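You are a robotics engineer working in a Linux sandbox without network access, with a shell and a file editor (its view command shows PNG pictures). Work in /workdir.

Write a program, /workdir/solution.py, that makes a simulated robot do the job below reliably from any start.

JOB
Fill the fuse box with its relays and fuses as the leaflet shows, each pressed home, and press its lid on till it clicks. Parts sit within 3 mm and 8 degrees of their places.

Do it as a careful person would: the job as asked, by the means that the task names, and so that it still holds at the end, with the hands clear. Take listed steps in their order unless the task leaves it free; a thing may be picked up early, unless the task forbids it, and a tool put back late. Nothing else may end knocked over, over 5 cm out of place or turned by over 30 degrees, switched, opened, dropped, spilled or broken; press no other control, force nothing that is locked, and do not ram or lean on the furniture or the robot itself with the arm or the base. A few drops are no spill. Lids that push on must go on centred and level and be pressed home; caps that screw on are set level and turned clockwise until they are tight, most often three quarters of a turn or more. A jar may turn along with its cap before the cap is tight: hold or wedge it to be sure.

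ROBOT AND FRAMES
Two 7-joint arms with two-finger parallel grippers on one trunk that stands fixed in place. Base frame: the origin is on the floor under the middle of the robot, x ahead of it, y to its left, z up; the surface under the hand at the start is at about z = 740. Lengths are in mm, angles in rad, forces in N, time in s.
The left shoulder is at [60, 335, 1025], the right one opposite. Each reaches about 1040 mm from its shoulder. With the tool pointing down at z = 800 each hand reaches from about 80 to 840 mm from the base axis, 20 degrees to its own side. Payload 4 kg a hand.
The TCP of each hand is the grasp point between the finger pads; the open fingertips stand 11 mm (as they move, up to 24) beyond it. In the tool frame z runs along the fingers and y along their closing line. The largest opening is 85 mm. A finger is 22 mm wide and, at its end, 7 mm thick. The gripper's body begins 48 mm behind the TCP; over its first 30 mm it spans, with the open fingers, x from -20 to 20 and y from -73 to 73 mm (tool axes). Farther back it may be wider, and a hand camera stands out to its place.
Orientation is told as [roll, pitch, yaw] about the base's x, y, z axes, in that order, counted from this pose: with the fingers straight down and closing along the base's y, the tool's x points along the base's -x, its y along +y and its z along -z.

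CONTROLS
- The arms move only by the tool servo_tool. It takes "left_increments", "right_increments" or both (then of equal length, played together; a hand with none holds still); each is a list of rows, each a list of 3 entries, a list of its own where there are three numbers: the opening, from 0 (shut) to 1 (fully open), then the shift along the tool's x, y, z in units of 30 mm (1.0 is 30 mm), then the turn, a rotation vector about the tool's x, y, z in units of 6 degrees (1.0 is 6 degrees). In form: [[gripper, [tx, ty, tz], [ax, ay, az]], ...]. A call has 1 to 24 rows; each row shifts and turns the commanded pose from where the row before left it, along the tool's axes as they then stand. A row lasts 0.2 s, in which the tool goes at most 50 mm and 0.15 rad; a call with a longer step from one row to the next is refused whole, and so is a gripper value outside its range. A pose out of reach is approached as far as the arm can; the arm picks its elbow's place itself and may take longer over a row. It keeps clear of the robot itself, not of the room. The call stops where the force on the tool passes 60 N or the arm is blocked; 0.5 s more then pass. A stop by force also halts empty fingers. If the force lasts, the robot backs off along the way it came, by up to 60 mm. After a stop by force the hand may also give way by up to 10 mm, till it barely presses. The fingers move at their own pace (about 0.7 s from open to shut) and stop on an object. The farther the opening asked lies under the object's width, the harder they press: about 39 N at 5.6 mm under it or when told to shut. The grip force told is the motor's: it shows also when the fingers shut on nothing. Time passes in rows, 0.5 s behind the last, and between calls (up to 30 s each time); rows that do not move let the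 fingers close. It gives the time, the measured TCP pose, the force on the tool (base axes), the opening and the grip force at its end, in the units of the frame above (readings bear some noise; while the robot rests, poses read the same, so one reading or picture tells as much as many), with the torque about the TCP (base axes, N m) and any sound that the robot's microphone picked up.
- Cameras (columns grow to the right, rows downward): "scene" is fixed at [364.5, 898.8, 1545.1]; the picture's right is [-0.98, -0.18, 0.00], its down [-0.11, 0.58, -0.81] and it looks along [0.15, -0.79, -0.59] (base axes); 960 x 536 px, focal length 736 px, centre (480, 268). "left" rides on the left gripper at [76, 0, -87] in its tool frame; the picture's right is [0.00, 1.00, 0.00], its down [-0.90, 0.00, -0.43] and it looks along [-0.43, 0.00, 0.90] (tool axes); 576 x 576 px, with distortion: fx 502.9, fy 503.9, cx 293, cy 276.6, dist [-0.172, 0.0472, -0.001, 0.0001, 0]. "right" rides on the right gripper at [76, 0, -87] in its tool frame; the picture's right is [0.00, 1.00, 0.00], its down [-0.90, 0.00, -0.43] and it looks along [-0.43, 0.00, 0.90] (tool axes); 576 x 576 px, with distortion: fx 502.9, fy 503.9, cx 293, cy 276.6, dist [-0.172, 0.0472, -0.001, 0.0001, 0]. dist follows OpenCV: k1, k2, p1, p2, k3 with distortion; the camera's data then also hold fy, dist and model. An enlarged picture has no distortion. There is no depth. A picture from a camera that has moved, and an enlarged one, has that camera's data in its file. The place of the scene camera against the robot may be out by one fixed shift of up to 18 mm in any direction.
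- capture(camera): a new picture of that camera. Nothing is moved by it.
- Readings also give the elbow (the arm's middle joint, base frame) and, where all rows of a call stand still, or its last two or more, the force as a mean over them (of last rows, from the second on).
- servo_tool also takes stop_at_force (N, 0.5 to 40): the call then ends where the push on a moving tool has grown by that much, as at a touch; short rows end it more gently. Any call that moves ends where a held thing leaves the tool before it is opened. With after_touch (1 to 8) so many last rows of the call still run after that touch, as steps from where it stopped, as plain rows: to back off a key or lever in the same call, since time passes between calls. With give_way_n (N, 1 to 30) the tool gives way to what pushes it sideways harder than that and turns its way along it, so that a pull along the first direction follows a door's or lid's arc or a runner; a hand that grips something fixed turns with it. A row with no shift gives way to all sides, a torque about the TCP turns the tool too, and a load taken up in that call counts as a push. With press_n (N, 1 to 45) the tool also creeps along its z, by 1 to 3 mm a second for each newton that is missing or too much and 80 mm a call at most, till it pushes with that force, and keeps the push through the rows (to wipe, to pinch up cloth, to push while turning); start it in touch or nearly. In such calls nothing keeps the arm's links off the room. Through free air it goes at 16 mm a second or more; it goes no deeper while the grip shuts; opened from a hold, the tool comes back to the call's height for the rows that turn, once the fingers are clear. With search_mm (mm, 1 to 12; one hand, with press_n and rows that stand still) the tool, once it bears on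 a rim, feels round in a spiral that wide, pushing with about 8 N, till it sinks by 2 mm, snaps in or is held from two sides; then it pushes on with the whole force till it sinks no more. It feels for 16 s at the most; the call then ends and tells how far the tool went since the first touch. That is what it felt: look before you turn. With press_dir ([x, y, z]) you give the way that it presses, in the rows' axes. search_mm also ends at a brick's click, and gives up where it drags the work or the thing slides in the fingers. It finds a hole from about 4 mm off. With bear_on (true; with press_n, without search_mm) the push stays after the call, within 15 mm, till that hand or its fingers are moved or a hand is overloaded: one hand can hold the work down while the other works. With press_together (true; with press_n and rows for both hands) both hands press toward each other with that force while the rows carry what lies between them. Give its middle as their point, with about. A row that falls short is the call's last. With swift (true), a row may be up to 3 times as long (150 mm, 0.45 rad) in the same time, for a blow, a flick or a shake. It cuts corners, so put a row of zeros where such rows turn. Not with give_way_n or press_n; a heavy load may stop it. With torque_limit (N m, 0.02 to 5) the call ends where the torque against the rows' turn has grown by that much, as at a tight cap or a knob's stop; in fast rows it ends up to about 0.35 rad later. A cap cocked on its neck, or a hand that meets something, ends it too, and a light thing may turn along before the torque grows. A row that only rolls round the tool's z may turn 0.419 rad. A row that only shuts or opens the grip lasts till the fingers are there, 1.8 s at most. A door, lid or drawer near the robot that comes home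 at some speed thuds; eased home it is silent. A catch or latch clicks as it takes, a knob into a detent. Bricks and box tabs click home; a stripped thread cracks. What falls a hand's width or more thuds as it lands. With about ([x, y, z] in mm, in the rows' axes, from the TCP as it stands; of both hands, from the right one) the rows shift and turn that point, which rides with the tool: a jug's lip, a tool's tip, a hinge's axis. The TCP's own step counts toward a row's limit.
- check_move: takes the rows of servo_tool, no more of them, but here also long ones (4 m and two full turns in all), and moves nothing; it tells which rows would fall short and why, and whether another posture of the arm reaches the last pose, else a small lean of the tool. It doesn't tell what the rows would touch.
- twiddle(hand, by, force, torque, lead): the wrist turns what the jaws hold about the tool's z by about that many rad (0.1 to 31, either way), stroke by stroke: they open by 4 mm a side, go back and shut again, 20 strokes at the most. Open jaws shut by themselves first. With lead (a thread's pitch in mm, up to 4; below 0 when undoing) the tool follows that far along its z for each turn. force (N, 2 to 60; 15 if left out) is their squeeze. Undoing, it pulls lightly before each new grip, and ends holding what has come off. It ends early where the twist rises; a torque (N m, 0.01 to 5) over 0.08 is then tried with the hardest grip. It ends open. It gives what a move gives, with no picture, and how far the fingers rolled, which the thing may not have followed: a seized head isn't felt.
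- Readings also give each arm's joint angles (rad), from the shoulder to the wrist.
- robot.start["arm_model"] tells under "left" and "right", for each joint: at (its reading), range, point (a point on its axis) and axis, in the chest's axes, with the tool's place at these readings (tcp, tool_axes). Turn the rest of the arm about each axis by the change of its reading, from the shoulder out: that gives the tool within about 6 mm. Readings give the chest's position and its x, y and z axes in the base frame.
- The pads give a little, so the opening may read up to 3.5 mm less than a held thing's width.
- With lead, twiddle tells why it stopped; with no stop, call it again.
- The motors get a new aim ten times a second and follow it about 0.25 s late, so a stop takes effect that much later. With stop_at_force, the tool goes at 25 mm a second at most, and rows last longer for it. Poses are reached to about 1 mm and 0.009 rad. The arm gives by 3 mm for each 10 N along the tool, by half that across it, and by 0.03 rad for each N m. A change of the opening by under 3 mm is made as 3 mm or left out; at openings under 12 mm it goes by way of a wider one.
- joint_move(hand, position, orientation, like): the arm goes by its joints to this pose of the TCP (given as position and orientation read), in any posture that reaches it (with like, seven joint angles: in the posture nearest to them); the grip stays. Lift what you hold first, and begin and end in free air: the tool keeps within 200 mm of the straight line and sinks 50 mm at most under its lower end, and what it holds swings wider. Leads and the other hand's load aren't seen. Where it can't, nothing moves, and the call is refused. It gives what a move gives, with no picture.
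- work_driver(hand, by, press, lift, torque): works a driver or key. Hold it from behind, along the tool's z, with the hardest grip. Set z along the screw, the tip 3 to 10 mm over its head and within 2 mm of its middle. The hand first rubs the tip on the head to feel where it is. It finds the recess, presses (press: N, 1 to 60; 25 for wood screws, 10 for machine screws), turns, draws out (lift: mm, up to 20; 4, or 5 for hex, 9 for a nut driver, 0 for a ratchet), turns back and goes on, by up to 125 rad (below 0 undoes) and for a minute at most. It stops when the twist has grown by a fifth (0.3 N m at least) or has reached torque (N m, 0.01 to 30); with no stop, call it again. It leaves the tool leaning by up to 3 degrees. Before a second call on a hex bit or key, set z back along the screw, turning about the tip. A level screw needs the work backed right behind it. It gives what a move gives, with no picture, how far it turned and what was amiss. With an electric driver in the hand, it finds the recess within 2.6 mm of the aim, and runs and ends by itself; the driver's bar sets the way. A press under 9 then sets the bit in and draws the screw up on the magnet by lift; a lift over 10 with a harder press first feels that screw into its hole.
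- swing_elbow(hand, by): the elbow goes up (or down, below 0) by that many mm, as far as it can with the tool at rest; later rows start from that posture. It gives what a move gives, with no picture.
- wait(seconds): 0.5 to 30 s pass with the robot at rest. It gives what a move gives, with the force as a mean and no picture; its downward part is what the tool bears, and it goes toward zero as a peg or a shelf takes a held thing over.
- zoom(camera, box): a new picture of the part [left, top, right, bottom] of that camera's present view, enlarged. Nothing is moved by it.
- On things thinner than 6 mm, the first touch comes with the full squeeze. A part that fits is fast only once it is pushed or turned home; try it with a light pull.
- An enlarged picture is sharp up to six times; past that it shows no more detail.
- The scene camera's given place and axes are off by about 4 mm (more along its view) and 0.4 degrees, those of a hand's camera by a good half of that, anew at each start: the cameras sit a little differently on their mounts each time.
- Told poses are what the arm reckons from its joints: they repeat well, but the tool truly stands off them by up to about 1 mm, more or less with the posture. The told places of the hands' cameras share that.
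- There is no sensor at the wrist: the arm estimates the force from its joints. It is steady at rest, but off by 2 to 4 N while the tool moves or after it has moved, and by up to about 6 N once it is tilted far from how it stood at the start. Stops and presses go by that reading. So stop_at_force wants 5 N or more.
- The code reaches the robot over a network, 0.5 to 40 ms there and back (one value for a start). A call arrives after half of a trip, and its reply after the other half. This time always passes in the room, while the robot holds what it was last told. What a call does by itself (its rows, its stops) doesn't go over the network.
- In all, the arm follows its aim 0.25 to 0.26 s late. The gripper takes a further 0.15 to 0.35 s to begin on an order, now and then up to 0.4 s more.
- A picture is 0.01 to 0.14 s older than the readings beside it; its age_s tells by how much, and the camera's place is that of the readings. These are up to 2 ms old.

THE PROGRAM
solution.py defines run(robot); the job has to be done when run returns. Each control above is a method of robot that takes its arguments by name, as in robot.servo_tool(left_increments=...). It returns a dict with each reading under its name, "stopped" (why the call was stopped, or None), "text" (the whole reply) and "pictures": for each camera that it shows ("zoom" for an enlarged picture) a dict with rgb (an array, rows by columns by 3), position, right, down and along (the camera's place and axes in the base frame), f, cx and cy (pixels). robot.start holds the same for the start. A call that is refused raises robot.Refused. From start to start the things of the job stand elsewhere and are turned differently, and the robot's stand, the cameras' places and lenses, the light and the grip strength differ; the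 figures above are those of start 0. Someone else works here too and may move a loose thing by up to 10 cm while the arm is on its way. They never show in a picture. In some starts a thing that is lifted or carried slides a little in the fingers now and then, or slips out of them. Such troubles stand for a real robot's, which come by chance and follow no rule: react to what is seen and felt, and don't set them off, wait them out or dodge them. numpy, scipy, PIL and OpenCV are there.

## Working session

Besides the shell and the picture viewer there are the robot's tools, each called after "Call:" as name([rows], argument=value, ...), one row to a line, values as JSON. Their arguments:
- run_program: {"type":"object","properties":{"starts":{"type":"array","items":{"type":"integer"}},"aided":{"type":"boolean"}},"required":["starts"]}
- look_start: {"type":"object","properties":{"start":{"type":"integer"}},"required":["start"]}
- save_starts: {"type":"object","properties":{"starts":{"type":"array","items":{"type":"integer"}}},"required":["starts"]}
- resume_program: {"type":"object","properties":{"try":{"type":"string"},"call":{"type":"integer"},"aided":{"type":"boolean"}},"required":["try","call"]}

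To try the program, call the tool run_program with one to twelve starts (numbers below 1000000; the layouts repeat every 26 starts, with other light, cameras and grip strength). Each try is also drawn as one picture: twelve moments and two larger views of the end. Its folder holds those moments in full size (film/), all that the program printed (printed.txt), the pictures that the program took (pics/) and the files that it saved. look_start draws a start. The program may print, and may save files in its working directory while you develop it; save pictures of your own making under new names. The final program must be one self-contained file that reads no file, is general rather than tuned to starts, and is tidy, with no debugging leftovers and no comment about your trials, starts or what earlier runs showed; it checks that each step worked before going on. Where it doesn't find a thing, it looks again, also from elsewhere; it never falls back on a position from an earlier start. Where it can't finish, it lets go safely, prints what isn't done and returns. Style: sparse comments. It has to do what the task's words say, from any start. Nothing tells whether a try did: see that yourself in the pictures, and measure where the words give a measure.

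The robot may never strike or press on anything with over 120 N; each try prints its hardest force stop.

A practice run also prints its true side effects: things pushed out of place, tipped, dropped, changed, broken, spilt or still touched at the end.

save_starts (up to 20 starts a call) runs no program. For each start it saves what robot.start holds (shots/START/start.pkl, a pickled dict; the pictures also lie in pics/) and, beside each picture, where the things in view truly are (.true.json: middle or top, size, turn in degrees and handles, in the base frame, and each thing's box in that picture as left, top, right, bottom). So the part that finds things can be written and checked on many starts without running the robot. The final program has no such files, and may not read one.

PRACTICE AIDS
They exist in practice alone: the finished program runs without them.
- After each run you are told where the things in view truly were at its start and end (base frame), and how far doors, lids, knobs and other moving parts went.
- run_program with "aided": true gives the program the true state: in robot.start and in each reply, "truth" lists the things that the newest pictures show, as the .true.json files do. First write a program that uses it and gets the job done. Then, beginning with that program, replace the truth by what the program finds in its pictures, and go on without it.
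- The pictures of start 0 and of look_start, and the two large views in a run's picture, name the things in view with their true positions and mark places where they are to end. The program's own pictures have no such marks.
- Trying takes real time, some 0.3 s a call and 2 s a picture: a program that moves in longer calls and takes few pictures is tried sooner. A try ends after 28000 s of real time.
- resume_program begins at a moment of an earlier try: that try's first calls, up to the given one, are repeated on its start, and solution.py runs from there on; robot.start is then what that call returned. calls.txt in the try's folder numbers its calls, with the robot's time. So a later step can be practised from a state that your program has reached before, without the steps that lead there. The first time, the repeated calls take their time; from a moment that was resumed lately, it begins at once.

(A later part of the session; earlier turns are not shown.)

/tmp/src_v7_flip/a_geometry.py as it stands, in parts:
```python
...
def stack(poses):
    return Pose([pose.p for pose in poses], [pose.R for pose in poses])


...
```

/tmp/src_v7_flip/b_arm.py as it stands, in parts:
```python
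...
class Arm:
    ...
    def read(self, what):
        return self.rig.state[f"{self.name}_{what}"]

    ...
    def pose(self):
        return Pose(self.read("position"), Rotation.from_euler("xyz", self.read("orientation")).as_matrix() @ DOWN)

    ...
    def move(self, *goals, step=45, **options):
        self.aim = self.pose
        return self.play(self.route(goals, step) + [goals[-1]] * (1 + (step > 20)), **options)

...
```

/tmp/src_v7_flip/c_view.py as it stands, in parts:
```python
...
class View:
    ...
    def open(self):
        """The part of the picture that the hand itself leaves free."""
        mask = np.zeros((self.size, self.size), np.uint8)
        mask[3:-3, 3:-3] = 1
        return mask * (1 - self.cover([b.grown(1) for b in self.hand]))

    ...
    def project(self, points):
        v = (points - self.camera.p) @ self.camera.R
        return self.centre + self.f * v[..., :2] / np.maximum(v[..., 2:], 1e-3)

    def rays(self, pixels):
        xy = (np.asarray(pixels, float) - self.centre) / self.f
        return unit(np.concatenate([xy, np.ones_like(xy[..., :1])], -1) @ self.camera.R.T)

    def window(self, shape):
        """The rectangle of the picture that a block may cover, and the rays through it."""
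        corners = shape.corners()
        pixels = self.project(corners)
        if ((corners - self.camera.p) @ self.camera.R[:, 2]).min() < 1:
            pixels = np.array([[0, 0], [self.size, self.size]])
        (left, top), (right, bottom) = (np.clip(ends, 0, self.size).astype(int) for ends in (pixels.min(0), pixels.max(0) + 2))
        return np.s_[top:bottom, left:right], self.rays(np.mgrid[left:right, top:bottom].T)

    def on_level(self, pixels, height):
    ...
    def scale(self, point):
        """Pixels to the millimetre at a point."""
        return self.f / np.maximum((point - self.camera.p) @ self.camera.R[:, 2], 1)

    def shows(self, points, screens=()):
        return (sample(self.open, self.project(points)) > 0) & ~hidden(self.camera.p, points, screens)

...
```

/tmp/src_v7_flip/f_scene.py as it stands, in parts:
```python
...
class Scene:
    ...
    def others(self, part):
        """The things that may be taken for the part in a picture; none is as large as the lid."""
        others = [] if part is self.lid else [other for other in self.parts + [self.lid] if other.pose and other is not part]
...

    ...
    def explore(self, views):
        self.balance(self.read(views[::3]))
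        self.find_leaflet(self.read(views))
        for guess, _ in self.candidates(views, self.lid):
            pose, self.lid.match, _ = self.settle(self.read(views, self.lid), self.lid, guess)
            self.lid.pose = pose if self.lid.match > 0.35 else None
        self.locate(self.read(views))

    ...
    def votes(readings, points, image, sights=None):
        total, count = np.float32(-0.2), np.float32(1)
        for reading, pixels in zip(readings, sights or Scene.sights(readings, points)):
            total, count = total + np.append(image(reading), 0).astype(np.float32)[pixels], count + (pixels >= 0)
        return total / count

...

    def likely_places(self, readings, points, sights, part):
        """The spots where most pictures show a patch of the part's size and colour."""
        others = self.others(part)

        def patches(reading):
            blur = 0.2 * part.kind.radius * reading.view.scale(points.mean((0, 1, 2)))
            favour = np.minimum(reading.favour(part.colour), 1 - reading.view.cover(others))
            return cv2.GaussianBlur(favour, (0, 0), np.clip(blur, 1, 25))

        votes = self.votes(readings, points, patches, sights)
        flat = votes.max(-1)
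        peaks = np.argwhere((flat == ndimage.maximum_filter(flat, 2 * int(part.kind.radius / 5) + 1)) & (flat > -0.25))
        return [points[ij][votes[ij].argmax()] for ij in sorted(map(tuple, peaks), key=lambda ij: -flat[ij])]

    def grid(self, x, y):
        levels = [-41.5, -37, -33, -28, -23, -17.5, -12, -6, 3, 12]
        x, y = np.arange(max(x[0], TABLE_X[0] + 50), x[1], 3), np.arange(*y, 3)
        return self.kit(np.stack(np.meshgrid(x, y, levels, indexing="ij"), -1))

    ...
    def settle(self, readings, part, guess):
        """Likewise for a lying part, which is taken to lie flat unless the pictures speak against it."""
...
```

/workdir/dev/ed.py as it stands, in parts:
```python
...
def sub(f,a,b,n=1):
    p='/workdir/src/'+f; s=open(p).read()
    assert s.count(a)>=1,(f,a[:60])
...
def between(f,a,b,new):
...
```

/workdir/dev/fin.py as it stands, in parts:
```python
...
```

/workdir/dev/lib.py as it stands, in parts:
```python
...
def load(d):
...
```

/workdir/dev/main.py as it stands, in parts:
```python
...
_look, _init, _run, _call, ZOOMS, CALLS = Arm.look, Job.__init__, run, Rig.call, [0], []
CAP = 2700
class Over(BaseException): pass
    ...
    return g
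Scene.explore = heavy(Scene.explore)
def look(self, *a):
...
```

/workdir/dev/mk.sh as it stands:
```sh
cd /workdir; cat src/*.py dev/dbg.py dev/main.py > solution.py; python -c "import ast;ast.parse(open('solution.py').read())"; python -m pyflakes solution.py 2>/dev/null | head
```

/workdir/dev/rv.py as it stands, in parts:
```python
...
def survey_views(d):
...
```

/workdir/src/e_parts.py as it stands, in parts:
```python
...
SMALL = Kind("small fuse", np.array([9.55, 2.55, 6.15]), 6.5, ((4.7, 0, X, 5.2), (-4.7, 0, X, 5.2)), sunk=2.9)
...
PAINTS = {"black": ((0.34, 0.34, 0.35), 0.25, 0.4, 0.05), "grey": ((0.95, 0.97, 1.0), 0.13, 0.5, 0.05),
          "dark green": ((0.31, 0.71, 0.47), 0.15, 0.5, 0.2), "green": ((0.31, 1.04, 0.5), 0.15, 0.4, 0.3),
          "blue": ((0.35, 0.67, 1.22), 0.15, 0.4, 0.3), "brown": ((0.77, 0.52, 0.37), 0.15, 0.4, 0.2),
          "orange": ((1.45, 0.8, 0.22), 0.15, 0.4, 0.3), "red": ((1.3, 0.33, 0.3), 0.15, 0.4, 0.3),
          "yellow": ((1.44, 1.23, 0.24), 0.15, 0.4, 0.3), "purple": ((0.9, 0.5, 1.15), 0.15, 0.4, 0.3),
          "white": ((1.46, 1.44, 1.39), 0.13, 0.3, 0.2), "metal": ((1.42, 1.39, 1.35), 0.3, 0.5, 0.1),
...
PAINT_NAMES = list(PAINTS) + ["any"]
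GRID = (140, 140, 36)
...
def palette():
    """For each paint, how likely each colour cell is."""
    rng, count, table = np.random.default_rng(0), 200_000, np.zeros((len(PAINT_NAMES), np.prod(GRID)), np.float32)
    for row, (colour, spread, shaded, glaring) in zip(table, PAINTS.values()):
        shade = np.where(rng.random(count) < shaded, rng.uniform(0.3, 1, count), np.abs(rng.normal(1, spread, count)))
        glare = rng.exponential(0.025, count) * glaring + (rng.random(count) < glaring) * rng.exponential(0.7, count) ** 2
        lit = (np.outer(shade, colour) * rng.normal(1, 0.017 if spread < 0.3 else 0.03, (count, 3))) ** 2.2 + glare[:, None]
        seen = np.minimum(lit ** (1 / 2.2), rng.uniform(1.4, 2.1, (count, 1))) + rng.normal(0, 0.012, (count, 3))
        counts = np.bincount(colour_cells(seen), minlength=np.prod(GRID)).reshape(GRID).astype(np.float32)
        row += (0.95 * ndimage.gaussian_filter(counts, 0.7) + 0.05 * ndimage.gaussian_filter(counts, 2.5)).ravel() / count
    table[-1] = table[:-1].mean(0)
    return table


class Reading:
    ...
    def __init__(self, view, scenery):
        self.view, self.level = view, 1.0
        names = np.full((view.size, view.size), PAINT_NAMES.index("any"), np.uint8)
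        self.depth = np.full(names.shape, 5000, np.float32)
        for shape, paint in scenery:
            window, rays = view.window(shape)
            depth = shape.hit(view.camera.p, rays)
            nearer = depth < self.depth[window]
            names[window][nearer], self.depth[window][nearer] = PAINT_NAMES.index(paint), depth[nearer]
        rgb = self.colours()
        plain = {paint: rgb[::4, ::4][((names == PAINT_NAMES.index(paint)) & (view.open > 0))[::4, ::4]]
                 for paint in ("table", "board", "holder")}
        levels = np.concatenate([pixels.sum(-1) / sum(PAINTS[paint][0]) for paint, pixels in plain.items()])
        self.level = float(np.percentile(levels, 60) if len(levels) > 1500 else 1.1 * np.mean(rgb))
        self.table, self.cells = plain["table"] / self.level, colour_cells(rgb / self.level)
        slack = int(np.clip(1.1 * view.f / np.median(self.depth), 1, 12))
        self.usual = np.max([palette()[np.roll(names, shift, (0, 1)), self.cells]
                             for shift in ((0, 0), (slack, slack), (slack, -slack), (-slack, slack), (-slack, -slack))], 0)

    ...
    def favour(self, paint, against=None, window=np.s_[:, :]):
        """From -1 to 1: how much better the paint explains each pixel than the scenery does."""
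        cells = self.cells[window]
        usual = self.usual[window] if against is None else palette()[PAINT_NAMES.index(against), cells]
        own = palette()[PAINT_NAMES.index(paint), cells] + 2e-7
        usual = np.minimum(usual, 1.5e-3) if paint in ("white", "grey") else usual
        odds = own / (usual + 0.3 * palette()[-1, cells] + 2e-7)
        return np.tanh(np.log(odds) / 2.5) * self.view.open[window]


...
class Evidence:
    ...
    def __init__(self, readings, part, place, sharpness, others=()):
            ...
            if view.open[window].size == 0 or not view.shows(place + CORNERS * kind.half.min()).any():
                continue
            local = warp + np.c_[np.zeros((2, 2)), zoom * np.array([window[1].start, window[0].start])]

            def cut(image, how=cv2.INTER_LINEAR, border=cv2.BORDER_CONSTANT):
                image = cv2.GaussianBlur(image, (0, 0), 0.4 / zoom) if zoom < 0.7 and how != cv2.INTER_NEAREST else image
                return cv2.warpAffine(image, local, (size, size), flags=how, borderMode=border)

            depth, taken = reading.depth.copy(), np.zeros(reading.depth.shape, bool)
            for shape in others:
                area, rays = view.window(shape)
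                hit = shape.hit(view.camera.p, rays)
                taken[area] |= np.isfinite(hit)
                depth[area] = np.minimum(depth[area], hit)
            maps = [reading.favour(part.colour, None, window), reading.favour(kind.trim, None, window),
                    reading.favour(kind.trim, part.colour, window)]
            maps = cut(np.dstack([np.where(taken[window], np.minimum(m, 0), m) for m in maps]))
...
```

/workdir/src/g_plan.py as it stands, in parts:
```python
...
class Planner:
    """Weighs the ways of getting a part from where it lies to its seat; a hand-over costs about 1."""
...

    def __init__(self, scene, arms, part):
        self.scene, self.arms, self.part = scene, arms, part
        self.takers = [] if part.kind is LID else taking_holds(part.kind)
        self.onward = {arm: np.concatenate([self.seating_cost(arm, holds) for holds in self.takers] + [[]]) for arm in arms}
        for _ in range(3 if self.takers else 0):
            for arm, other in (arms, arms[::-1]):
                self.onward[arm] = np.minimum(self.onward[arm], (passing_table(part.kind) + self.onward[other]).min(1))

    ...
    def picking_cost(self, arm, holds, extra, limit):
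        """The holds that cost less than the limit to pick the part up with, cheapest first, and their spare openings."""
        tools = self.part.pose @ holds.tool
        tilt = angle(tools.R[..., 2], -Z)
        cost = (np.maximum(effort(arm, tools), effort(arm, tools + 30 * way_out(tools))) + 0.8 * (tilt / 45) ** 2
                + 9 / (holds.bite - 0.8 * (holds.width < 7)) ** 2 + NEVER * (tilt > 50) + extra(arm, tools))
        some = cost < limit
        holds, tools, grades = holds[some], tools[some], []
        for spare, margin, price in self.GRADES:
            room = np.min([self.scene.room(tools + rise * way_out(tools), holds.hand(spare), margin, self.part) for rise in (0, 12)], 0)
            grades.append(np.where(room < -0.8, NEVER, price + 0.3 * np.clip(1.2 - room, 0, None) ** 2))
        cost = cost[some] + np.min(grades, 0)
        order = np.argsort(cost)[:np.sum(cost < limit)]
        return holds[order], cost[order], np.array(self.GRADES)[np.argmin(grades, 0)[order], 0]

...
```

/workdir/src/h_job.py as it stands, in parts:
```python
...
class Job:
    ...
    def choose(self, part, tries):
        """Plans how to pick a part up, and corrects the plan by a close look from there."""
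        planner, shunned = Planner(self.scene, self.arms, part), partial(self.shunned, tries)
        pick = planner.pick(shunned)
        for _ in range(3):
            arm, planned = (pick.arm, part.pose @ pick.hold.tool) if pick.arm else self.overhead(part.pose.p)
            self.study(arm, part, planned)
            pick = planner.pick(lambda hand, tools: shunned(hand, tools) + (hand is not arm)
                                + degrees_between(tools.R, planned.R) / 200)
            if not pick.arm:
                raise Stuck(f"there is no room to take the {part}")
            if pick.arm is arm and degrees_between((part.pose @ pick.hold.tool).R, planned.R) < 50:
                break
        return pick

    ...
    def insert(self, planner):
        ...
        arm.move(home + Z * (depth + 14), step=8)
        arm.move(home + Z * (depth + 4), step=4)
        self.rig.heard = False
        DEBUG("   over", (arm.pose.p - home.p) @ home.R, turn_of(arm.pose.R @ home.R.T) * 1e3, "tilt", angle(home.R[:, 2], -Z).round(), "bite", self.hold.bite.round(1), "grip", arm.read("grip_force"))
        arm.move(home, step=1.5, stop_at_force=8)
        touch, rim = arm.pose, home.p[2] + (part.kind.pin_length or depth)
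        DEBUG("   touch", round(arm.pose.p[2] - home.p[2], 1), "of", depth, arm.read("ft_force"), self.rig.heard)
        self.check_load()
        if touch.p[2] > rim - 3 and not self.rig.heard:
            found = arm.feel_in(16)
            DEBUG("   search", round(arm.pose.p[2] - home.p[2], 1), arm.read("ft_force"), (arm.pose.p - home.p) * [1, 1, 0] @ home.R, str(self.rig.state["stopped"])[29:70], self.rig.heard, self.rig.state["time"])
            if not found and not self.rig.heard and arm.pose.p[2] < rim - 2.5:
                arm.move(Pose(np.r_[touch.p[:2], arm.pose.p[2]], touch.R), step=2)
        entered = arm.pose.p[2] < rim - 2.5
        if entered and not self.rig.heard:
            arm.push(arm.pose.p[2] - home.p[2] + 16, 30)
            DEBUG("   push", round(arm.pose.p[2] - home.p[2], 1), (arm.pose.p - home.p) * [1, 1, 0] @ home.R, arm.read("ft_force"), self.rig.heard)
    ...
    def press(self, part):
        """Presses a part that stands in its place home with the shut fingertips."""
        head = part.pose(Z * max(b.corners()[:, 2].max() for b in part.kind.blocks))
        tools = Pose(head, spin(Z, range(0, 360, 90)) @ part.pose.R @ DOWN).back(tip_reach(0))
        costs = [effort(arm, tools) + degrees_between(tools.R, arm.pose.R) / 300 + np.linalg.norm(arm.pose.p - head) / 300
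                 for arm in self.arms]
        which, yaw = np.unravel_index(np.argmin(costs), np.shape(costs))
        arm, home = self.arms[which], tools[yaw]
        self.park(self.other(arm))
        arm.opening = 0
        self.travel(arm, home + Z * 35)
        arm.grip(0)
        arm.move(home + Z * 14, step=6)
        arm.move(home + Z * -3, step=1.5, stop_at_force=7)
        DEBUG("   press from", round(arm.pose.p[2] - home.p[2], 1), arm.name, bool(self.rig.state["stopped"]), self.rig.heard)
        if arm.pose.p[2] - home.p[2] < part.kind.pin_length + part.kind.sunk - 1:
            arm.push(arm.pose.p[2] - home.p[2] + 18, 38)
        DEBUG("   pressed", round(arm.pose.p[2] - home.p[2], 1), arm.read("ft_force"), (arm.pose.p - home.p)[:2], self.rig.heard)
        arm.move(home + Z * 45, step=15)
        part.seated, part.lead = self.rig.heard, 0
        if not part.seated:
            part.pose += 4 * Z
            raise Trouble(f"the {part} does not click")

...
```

```bash
cd /workdir; python - <<'E'
exec(open('/workdir/dev/ed.py').read())
sub('h_job.py',"        if touch.p[2] > rim - 3 and not self.rig.heard:","        if (touch.p[2] > rim - 3 or part.kind is SMALL) and not self.rig.heard:")
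sub('h_job.py',"""        arm.move(home + Z * 45, step=15)
        part.seated, part.lead = self.rig.heard, 0
        if not part.seated:
            part.pose += 4 * Z
""","""        pins_in = arm.pose.p[2] - home.p[2] < 0.7 * part.kind.pin_length
        arm.move(home + Z * 45, step=15)
        part.seated = self.rig.heard
        if not part.seated:
            part.pose, part.lead = part.pose + 4 * Z, 0.1 * pins_in
""")
sub('h_job.py',"planner, shunned = Planner(self.scene, self.arms, part), partial(self.shunned, tries)","planner, shunned = Planner(self.scene, self.arms, part, 1 + 0.6 * len(tries)), partial(self.shunned, tries)")
sub('g_plan.py',"""    def __init__(self, scene, arms, part):
        self.scene, self.arms, self.part = scene, arms, part
""","""    def __init__(self, scene, arms, part, wariness=1.0):
        self.scene, self.arms, self.part, self.wariness = scene, arms, part, wariness
""")
sub('g_plan.py',"NEVER, price + 0.3 * np.clip(1.2 - room, 0, None) ** 2))","NEVER, self.wariness * (price + 0.3 * np.clip(1.2 - room, 0, None) ** 2)))")
E
python - <<'E'
import json
j=json.load(open('/workdir/shots/2/pics/000_scene.true.json'))
for t in (j if isinstance(j,list) else j.get('things',j)): print(t)
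E
for d in runs/029_* runs/03[0-3]_*; do echo $d; grep -E "  T " $d/debug.txt | cut -c1-190 | head -20; done; cat dev/t_stuck.py | head -60
```

```text
{'name': 'black cube relay', 'centre': [739.0, -122.0, 754.0], 'size': [28.0, 28.0, 36.0], 'yaw': 39.0, 'tilt': 90, 'foot_top_z': [740.0, 768.0], 'box': [386, 225, 408, 248]}
{'name': 'green cube relay', 'centre': [705.0, 192.0, 762.0], 'size': [28.0, 28.0, 36.0], 'yaw': 7.0, 'tilt': 90, 'foot_top_z': [748.0, 776.0], 'box': [317, 357, 345, 388]}
{'name': 'black cube relay', 'centre': [746.0, -9.0, 754.0], 'size': [28.0, 28.0, 36.0], 'yaw': -169.0, 'tilt': 90, 'foot_top_z': [740.0, 768.0], 'box': [353, 266, 378, 290]}
{'name': 'grey cube relay', 'centre': [711.0, 93.0, 762.0], 'size': [28.0, 28.0, 36.0], 'yaw': -8.0, 'tilt': 90, 'foot_top_z': [748.0, 776.0], 'box': [345, 310, 372, 339]}
{'name': 'blue slim relay', 'centre': [697.0, -6.0, 756.0], 'size': [15.0, 23.0, 36.0], 'yaw': 29.0, 'tilt': 90, 'foot_top_z': [748.0, 763.0], 'box': [380, 277, 403, 293]}
{'name': 'brown slim relay', 'centre': [631.0, -17.0, 756.0], 'size': [15.0, 23.0, 36.0], 'yaw': -176.0, 'tilt': 90, 'foot_top_z': [748.0, 763.0], 'box': [418, 280, 442, 296]}
{'name': 'large orange fuse', 'centre': [518.0, -14.0, 752.0], 'size': [29.0, 9.0, 34.0], 'yaw': 140.0, 'tilt': 90, 'foot_top_z': [748.0, 757.0], 'box': [481, 298, 508, 318]}
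{'name': 'large red fuse', 'centre': [468.0, 265.0, 744.0], 'size': [29.0, 9.0, 34.0], 'yaw': 99.0, 'tilt': 90, 'foot_top_z': [740.0, 749.0], 'box': [455, 459, 485, 485]}
{'name': 'large green fuse', 'centre': [502.0, 75.0, 752.0], 'size': [29.0, 9.0, 34.0], 'yaw': 107.0, 'tilt': 90, 'foot_top_z': [748.0, 757.0], 'box': [477, 340, 500, 359]}
{'name': 'small red fuse', 'centre': [482.0, -34.0, 743.0], 'size': [5.0, 19.0, 19.0], 'yaw': -57.0, 'tilt': 90, 'foot_top_z': [740.0, 745.0], 'box': [513, 302, 526, 313]}
{'name': 'small blue fuse', 'centre': [459.0, 210.0, 743.0], 'size': [5.0, 19.0, 19.0], 'yaw': -33.0, 'tilt': 90, 'foot_top_z': [740.0, 745.0], 'box': [481, 430, 499, 448]}
{'name': 'small yellow fuse', 'centre': [457.0, 154.0, 743.0], 'size': [5.0, 19.0, 19.0], 'yaw': -107.0, 'tilt': 90, 'foot_top_z': [740.0, 745.0], 'box': [493, 397, 510, 413]}
{'name': 'small white fuse', 'centre': [481.0, 115.0, 743.0], 'size': [5.0, 19.0, 19.0], 'yaw': 129.0, 'tilt': 90, 'foot_top_z': [740.0, 745.0], 'box': [486, 371, 501, 385]}
{'name': 'small red fuse', 'centre': [471.0, 29.0, 743.0], 'size': [5.0, 19.0, 19.0], 'yaw': -2.0, 'tilt': 90, 'foot_top_z': [740.0, 745.0], 'box': [509, 331, 523, 343]}
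{'name': 'small purple fuse', 'centre': [588.0, 19.0, 768.0], 'size': [5.0, 19.0, 19.0], 'yaw': -77.0, 'tilt': 1, 'foot_top_z': [758.0, 777.0], 'box': [441, 299, 453, 307]}
{'name': 'small blue fuse', 'centre': [504.0, 163.0, 751.0], 'size': [5.0, 19.0, 19.0], 'yaw': -166.0, 'tilt': 90, 'foot_top_z': [748.0, 753.0], 'box': [462, 391, 476, 405]}
runs/029_start28
   T shut w 5.3 g 30.9 at [-0.03 -0.29 -3.28] F [-0.8, 1.6, -11.4] M [1.99, 0.48, 0.27] 
   T a6 w 5.6 g 29.4 at [-0.03 -2.39 -3.18] F [-0.1, -1.3, -8.1] M [1.82, 0.52, 0.32] 
   T a12 w 5.6 g 29.7 at [ 0.97 -4.29  1.72] F [-7.2, 9.3, 2.2] M [-2.32, -0.37, 0.02] 
   T a18 w 0.0 g 24.9 at [ 3.27 -8.29  5.82] F [-0.9, 1.0, -1.2] M [-0.04, -0.18, 0.01] stopped in row 2 (right hand): the held thing left the tool; the comma
runs/030_start28
   T shut w 18.8 g 30.5 at [ 0.67 -0.39  0.59] F [-2.0, 1.9, 0.7] M [-1.83, -2.03, -0.01] 
   T x2 w 18.8 g 30.0 at [1.07 0.11 0.29] F [-9.6, 2.5, 3.9] M [-0.73, -0.65, 0.13] 
   T x4 w 19.1 g 31.7 at [ 1.57  0.21 -0.01] F [-4.4, -3.3, 1.4] M [-1.58, 0.1, 0.26] 
   T x6 w 19.1 g 30.9 at [ 1.77  1.11 -1.41] F [-10.2, 1.1, -2.4] M [-1.09, -1.45, 0.07] 
   T x8 w 19.1 g 32.5 at [ 2.97  0.71 -1.81] F [-12.7, -6.5, 12.8] M [-1.28, -0.98, 0.05] 
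   T x10 w 19.1 g 32.9 at [ 3.47  1.21 -2.01] F [-7.6, -6.1, -4.4] M [-1.39, -0.36, 0.19] 
   T x12 w 19.1 g 31.7 at [ 4.57  2.01 -1.91] F [-14.0, -5.9, 0.9] M [2.0, 0.7, 0.04] 
   T x14 w 19.1 g 32.1 at [ 5.37  2.61 -2.11] F [-10.7, -8.9, -0.8] M [0.67, 2.83, 0.04] 
   T x16 w 19.1 g 29.7 at [ 7.07  2.51 -2.71] F [-18.1, -4.9, -3.2] M [0.25, -3.19, -0.03] 
   T x18 w 19.1 g 30.0 at [ 8.27  4.11 -2.31] F [-12.6, -7.4, 3.6] M [-1.12, -0.49, 0.21] 
   T x20 w 19.1 g 31.3 at [10.97  3.01 -2.51] F [-14.0, -5.4, -1.2] M [1.36, 0.96, 0.14] 
   T up w 19.1 g 33.2 at [13.37  1.11  2.09] F [-4.9, 4.6, 7.3] M [-1.48, 0.22, 0.32] stopped in row 4 (right hand): the force on the tool changed by as muc
runs/031_start28
   T shut w 5.3 g 24.1 at [ 0.37 -0.09 -2.28] F [-1.1, -1.0, -1.8] M [0.18, -0.39, -0.04] 
   T tw8 w 6.9 g 29.8 at [0.07 0.01 0.22] F [4.5, -6.7, -2.8] M [-1.52, -0.64, -0.47] 
   T tw16 w 8.9 g 30.3 at [-0.83 -1.29  0.62] F [-0.6, -3.6, -1.2] M [-0.59, -0.01, -0.53] 
   T tw25 w 9.9 g 30.9 at [-2.33 -3.09 -0.28] F [-7.0, -4.5, -1.4] M [-0.38, -0.01, -0.38] 
   T tw35 w 10.9 g 31.1 at [-3.63 -5.49 -1.28] F [-8.5, -9.7, 0.7] M [-0.22, 0.41, -0.35] 
   T tw45 w 9.9 g 30.5 at [-4.53 -8.09 -1.48] F [-12.4, -15.0, -2.2] M [0.34, 0.47, -0.21] 
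   T tw30 w 8.2 g 31.3 at [-5.03 -6.29 -1.28] F [-12.0, -14.0, -1.1] M [-0.2, 0.38, -0.3] 
   T tw15 w 6.9 g 31.0 at [-3.03 -3.19 -0.38] F [-8.1, -2.8, -1.4] M [-1.21, 0.15, -0.36] 
   T tw0 w 5.3 g 30.8 at [-0.43 -0.89  0.72] F [-2.6, -0.4, -2.3] M [-1.28, -0.36, 0.39] 
   T tw-15 w 7.9 g 30.8 at [-3.23  0.71  0.52] F [-8.3, 2.7, -2.7] M [1.09, 0.8, 0.39] 
   T tw-30 w 6.3 g 31.9 at [-8.43  1.81 -0.68] F [-11.7, -5.4, -2.3] M [0.72, 0.46, 0.15] 
   T tw-45 w 0.0 g 24.9 at [-6.73 10.41  7.92] F [-1.3, 0.9, -1.5] M [-0.05, -0.29, 0.02] stopped in row 3 (right hand): the held thing left the tool; the comma
runs/032_start28
   T shut w 19.1 g 33.0 at [ 0.87 -0.29  0.79] F [6.1, 0.6, -1.2] M [-0.74, -1.77, 0.02] 
   T up3 w 19.1 g 32.9 at [-0.63 -1.69  3.19] F [-5.5, 5.3, 4.6] M [-1.43, 1.85, 0.26] 
   T up6 w 19.1 g 31.4 at [-0.93 -0.29  6.59] F [1.7, -3.2, -13.6] M [3.6, 1.07, 0.17] 
   T up8 w 0.0 g 22.1 at [-0.43  1.31 10.69] F [1.0, 1.6, -1.6] M [-0.19, 0.04, 0.12] stopped in row 8 (right hand): the held thing left the tool; the comma
runs/033_start28
   T shut w 5.3 g 30.6 at [ 0.17 -0.39 -0.88] F [-2.1, -0.2, 0.8] M [-1.49, -0.6, 0.02] 
   T y3 w 5.3 g 30.8 at [-0.93 -0.89 -0.58] F [2.4, 1.4, -4.0] M [1.45, 0.85, 0.51] 
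   T y6 w 5.3 g 30.9 at [-1.53 -1.99 -0.88] F [1.2, 2.4, -4.1] M [-0.92, -0.63, 0.27] 
   T y9 w 5.0 g 28.1 at [-2.03 -4.49 -0.68] F [-1.8, 8.3, -0.4] M [-1.32, -0.83, 0.43] 
   T y12 w 5.3 g 29.9 at [-1.83 -7.79 -0.88] F [-2.1, 7.8, -4.8] M [1.02, 0.5, 0.54] 
   T y15 w 5.3 g 31.3 at [-1.93 -9.89 -0.88] F [-2.9, 12.5, -2.1] M [-1.73, -0.57, 0.24] 
   T y18 w 5.3 g 30.0 at [ -2.83 -11.59  -0.48] F [-0.8, 7.2, -6.1] M [1.37, 0.43, 0.41] 
   T y21 w 5.3 g 29.9 at [ -2.83 -14.59   0.02] F [-4.4, 11.3, -1.0] M [-0.89, -0.31, 0.26] 
   T y24 w 5.3 g 30.7 at [ -2.73 -16.79  -0.38] F [-4.1, 13.6, -3.2] M [0.03, -0.02, 0.47] 
   T y27 w 5.3 g 27.6 at [ -3.03 -19.79   0.52] F [-1.9, 6.2, -3.0] M [1.78, 0.65, 0.37] 
   T y30 w 5.3 g 28.9 at [ -3.03 -22.69  -0.08] F [-4.0, 10.4, -2.5] M [0.96, 0.04, 0.2] 
   T y33 w 5.3 g 30.9 at [ -2.73 -25.59  -0.18] F [-3.6, 11.5, -2.0] M [-0.67, -0.29, 0.18] 
   T y36 w 5.3 g 31.9 at [ -2.63 -28.39   0.32] F [-5.0, 13.6, -3.6] M [0.83, 0.22, 0.25] 
   T up w 0.0 g 25.3 at [  0.37 -35.59  16.62] F [-0.5, 1.0, -2.7] M [-0.1, -0.1, 0.01] stopped in row 7 (right hand): the held thing left the tool; the comma
def work(self):
    self.survey(); sc=self.scene; part=sc.parts[14]; rows=[]
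    pick=self.choose(part,[]); arm,final=pick.arm,part.pose@pick.hold.tool
    DEBUG('pick',arm.name,pick.hold.width,pick.hold.bite,(sc.kit.inverse()@part.pose).p)
    self.grasp(arm,part,final,Z,pick)
    def snap(tag):
        c=arm.pose(Z*24); v=arm.look(c,24); im=dbg_crop(v,c,23,260,[],[]); cv2.putText(im,tag+f" w{arm.width}",(2,14),0,.5,(255,0,0),1); rows.append(im)
        DEBUG('   T',tag,'w',arm.width,'g',arm.read('grip_force'),'at',arm.pose.p-final.p,'F',arm.read('ft_force'),self.rig.state['stopped'])
    snap('shut')
    for k in range(3): self.rig.call('wait',seconds=0.5); DEBUG('   T wait',arm.pose.p-final.p,arm.read('ft_force'))
    for k in range(1,9):
        arm.play([final+np.array([0,-3*k,0.5])]*3); snap(f'y{3*k}')
    for k in range(1,4):
        arm.play([final+np.array([0,-24,4*k])]*3); snap(f'z{4*k}')
    cv2.imwrite('stuck.jpg',np.vstack([np.hstack(rows[i:i+6]) for i in (0,6)])[...,::-1])
Job.work=work
```

```bash
cd /workdir; python dev/fin.py | head -1; cat > dev/unused.py <<'E'
import ast,re,collections
src=open('/workdir/solution.py').read(); t=ast.parse(src)
loads=collections.Counter()
for n in ast.walk(t):
    if isinstance(n,ast.Name) and isinstance(n.ctx,ast.Load): loads[n.id]+=1
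    if isinstance(n,ast.Attribute) and isinstance(n.ctx,ast.Load): loads[n.attr]+=1
for n in ast.walk(t):
    if isinstance(n,(ast.FunctionDef,ast.ClassDef)) and not loads[n.name] and not n.name.startswith('__'): print('unused def',n.name)
    if isinstance(n,ast.Attribute) and isinstance(n.ctx,ast.Store) and not loads[n.attr]: print('unused attr',n.attr,n.lineno)
    if isinstance(n,ast.alias) and not loads[n.asname or n.name]: print('unused import',n.name)
    if isinstance(n,ast.FunctionDef):
        L={m.id for m in ast.walk(n) if isinstance(m,ast.Name) and isinstance(m.ctx,ast.Load)}
        for m in ast.walk(n):
            if isinstance(m,ast.Name) and isinstance(m.ctx,ast.Store) and m.id not in L and m.id!='_': print('unused local',n.name,m.id,m.lineno)
        for a in n.args.args:
            if a.arg not in L and a.arg!='self': print('unused arg',n.name,a.arg)
for n in t.body:
    if isinstance(n,ast.Assign):
        for m in ast.walk(n):
            if isinstance(m,ast.Name) and isinstance(m.ctx,ast.Store) and not loads[m.id]: print('unused global',m.id)
import builtins
defined={m.id for m in ast.walk(t) if isinstance(m,ast.Name) and isinstance(m.ctx,ast.Store)}|{m.name for m in ast.walk(t) if isinstance(m,(ast.FunctionDef,ast.ClassDef))}|{m.arg for m in ast.walk(t) if isinstance(m,ast.arg)}|{m.asname or m.name for m in ast.walk(t) if isinstance(m,ast.alias)}|{m.name for m in ast.walk(t) if isinstance(m,ast.ExceptHandler)}|set(dir(builtins))
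print('undefined',{m.id for m in ast.walk(t) if isinstance(m,ast.Name)}-defined)
E
python dev/unused.py; grep -n "#" solution.py | grep -v -- "-----"; awk 'length>130' solution.py | wc -l
```

```text
2036 lines; longest 144
unused local palette row 753
unused local palette row 759
unused def run
unused global UNSURE
undefined set()
357:        way = unit(0.3 * self.pose.R[:, 2] - Z)  # the arm gives more along the tool than across it
519:# Kit frame: the middle of the fuse box's top, x to the rear. Rectangles are given by middle and size.
701:# The leaflet's steps: kind, colour and place on the fuse box.
729:# Colour (the table's green is 1), the usual spread of its shading, the share in deep shade and the share in glare.
1471:# How well it is known how the part sits in the fingers.
1473:# Survey views: place in the kit's frame, azimuth, incline and distance.
1480:# To search: the middles of the table's stretches, and the azimuths, inclines and distances of the views of each.
1507:    # ---- moving
1595:    # ---- looking
1716:    # ---- handling
8
```

```bash
cd /workdir; cp -r src /tmp/src_v8; cat > /tmp/s.py <<'E'
import sys,resource
exec(open('/workdir/dev/rv.py').read())
OUT=open('/dev/null','w'); res={}
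for d in sys.argv[2:]:
    vs,arms,kit=survey_views(d); sc=Scene(kit); t=time.process_time(); sc.explore(vs)
    res[d]=[(p.pose and (p.pose.p,p.pose.R),p.match) for p in sc.parts+[sc.lid]]
    print(d,round(time.process_time()-t,1),resource.getrusage(resource.RUSAGE_SELF).ru_maxrss//1024,flush=True); del vs,sc
pickle.dump(res,open(sys.argv[1],'wb'))
E
python /tmp/s.py /tmp/before.pkl 042_start76 042_start77 042_start81 042_start82 042_start84 042_start86 042_start88 042_start90
python - <<'E'
exec(open('/workdir/dev/ed.py').read())
sub('c_view.py',"""        return np.s_[top:bottom, left:right], self.rays(np.mgrid[left:right, top:bottom].T)
""","""        x, y = (np.float32((np.arange(*ends) - c) / self.f)[:, None] for ends, c in zip(((left, right), (top, bottom)), self.centre))
        across, down, along = np.float32(self.camera.R.T)
        return np.s_[top:bottom, left:right], (x * across + (y * down + along)[:, None]) / np.sqrt(1 + x.T ** 2 + y ** 2)[..., None]
""")
sub('e_parts.py','''    """For each paint, how likely each colour cell is."""
    rng, count, table = np.random.default_rng(0), 200_000, np.zeros((len(PAINT_NAMES), np.prod(GRID)), np.float32)
    for row, (colour, spread, shaded, glaring) in zip(table, PAINTS.values()):
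''','''    """For each paint, how likely each colour cell is, in thousandths."""
    rng, count, table = np.random.default_rng(0), 200_000, np.zeros((len(PAINT_NAMES), np.prod(GRID)), np.float16)
    for k, (colour, spread, shaded, glaring) in enumerate(PAINTS.values()):
''')
sub('e_parts.py',"""        row += (0.95 * ndimage.gaussian_filter(counts, 0.7) + 0.05 * ndimage.gaussian_filter(counts, 2.5)).ravel() / count
""","""        table[k] = (950 * ndimage.gaussian_filter(counts, 0.7) + 50 * ndimage.gaussian_filter(counts, 2.5)).ravel() / count
""")
sub('e_parts.py',"""        slack = int(np.clip(1.1 * view.f / np.median(self.depth), 1, 12))
""","""        slack, self.depth = int(np.clip(1.1 * view.f / np.median(self.depth), 1, 12)), np.float16(self.depth)
""")
sub('e_parts.py',"""        own = palette()[PAINT_NAMES.index(paint), cells] + 2e-7
        usual = np.minimum(usual, 1.5e-3) if paint in ("white", "grey") else usual
        odds = own / (usual + 0.3 * palette()[-1, cells] + 2e-7)
""","""        own, anything = (np.float32(palette()[k, cells]) for k in (PAINT_NAMES.index(paint), -1))
        usual = np.minimum(np.float32(usual), 1.5 if paint in ("white", "grey") else np.inf)
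        odds = (own + 2e-4) / (usual + 0.3 * anything + 2e-4)
""")
sub('e_parts.py',"reading.depth.copy(), np.zeros","np.float32(reading.depth), np.zeros")
between('f_scene.py',"        total, count = np.float32(-0.2), np.float32(1)\n","    def likely_places",'''        total, count = np.full(points.shape[:-1], -0.2, np.float32), np.ones(points.shape[:-1], np.float32)
        for reading, (seen, pixels) in zip(readings, sights or Scene.sights(readings, points)):
            total[seen] += image(reading).ravel()[pixels]
            count += seen
        return total / count

    @staticmethod
    def sights(readings, points):
        """For each picture, which of the points it shows and the numbers of their pixels."""
        def sight_of(reading, points):
            view = reading.view
            pixels = np.ravel_multi_index(np.round(view.project(points).T[::-1]).astype(int), view.open.shape, mode="clip").T
            seen = view.open.ravel()[pixels] * reading.depth.ravel()[pixels] > np.linalg.norm(points - view.camera.p, axis=-1) - 4
            return seen, np.int32(pixels[seen])
        rows = (zip(*[sight_of(reading, row) for row in points]) for reading in readings)
        return [(np.array(seen), np.concatenate(pixels)) for seen, pixels in rows]

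''')
sub('f_scene.py',"""            pose, self.lid.match, _ = self.settle(self.read(views, self.lid), self.lid, guess)
""","""            showing = [view for view in views if view.shows(guess.p[None])[0]]
            pose, self.lid.match, _ = self.settle(self.read(showing, self.lid), self.lid, guess)
""")
sub('f_scene.py',"""        return self.kit(np.stack(np.meshgrid(x, y, levels, indexing="ij"), -1))""","""        return np.float32(self.kit(np.stack(np.meshgrid(x, y, levels, indexing="ij"), -1)))""")
sub('f_scene.py',"reading.view.scale(points.mean((0, 1, 2)))","reading.view.scale(middle)")
sub('f_scene.py',"""        others = self.others(part)

        def patches""","""        others, middle = self.others(part), (points[0, 0, 0] + points[-1, -1, -1]) / 2

        def patches""")
E
python /tmp/m.py
```

```text
042_start76 28.2 384
042_start77 39.5 391
042_start81 34.0 392
042_start82 37.9 392
042_start84 35.8 392
042_start86 49.7 393
042_start88 33.5 393
042_start90 37.5 394
import (86, 86)
views (116, 115) (576, 576, 3)
scene (127, 127)
palette (152, 178)
read (152, 178) (195, 212)
read (178, 212) (233, 251)
read (199, 251) (239, 254)
fit (239, 254) (243, 267)
candidates (199, 251) (201, 267)
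fit (251, 268) (261, 284)
fit (261, 284) (261, 286)
fit (257, 286) (261, 287)
fit (260, 287) (264, 288)
locate (238, 267) (264, 288)
(264, 288) 31.268917
(264, 288)
(264, 288)
```

```bash
cd /workdir; python /tmp/s.py /tmp/after.pkl 042_start76 042_start77 042_start81 042_start82 042_start84 042_start86 042_start88 042_start90; python - <<'E'
import pickle,numpy as np
np.set_printoptions(precision=1,suppress=True,linewidth=200)
a,b=(pickle.load(open(f'/tmp/{n}.pkl','rb')) for n in('before','after'))
for d in a:
    P=np.array([p[0][0] if p[0] else [0,0,0] for p in a[d]]); Q=np.array([p[0][0] if p[0] else [0,0,0] for p in b[d]])
    print(d,np.linalg.norm(P[:,None]-Q,axis=-1).min(1),np.mean([p[1] for p in a[d]]).round(3),np.mean([p[1] for p in b[d]]).round(3),sum(p[0] is None for p in a[d]),sum(p[0] is None for p in b[d]))
E
```

```text
042_start76 28.1 288
042_start77 34.1 295
042_start81 30.3 298
042_start82 34.1 298
042_start84 34.7 298
042_start86 46.1 301
042_start88 25.9 301
042_start90 26.6 301
042_start76 [0.  0.3 0.2 0.  0.1 0.1 0.5 0.  0.2 0.1 0.1 0.2 0.  0.1 0.  0.  0.1] 0.655 0.654 0 0
042_start77 [0.3 0.1 0.  0.2 0.1 0.1 0.1 0.  0.  0.  0.1 0.1 0.2 0.1 0.  0.  0.2] 0.606 0.605 0 0
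042_start81 [ 0.1  0.1  0.2  0.1  0.   0.   0.1  0.1  0.7  0.   0.1  0.1  0.1  0.1  0.  52.8  0.3] 0.626 0.643 0 0
042_start82 [0.  0.3 0.1 0.  0.  0.1 0.2 0.  0.1 0.1 0.1 0.  0.1 0.  0.1 0.1 0.2] 0.633 0.633 0 0
042_start84 [0.  0.3 0.1 0.2 0.  0.2 0.  0.  0.1 0.  0.1 0.1 0.1 0.1 0.1 0.1 0.1] 0.607 0.607 0 0
042_start86 [0.  0.1 0.1 0.1 0.2 0.  0.2 0.2 0.2 0.  0.3 0.1 0.  0.1 0.  0.1 0.3] 0.561 0.563 0 0
042_start88 [0.  0.1 0.1 0.  0.  0.  0.1 0.  0.  0.1 0.  0.1 0.  0.1 0.1 0.  0.3] 0.664 0.663 0 0
042_start90 [0.3 0.2 0.1 0.1 0.2 0.3 0.1 0.1 0.  0.1 0.2 0.  0.1 0.1 0.3 0.1 0.3] 0.601 0.601 0 0
```

```bash
cd /workdir; sed -i 's/^Scene.explore = heavy(Scene.explore)/#&/' dev/main.py; sed -i 's/^CAP = 2700/CAP = 3300/' dev/main.py; bash dev/mk.sh; (for i in $(seq 1 1500); do free -m | awk '/Mem/{print $7}'; sleep 2; done > /tmp/mem.txt 2>&1 &)
```

```text
(no output)
```

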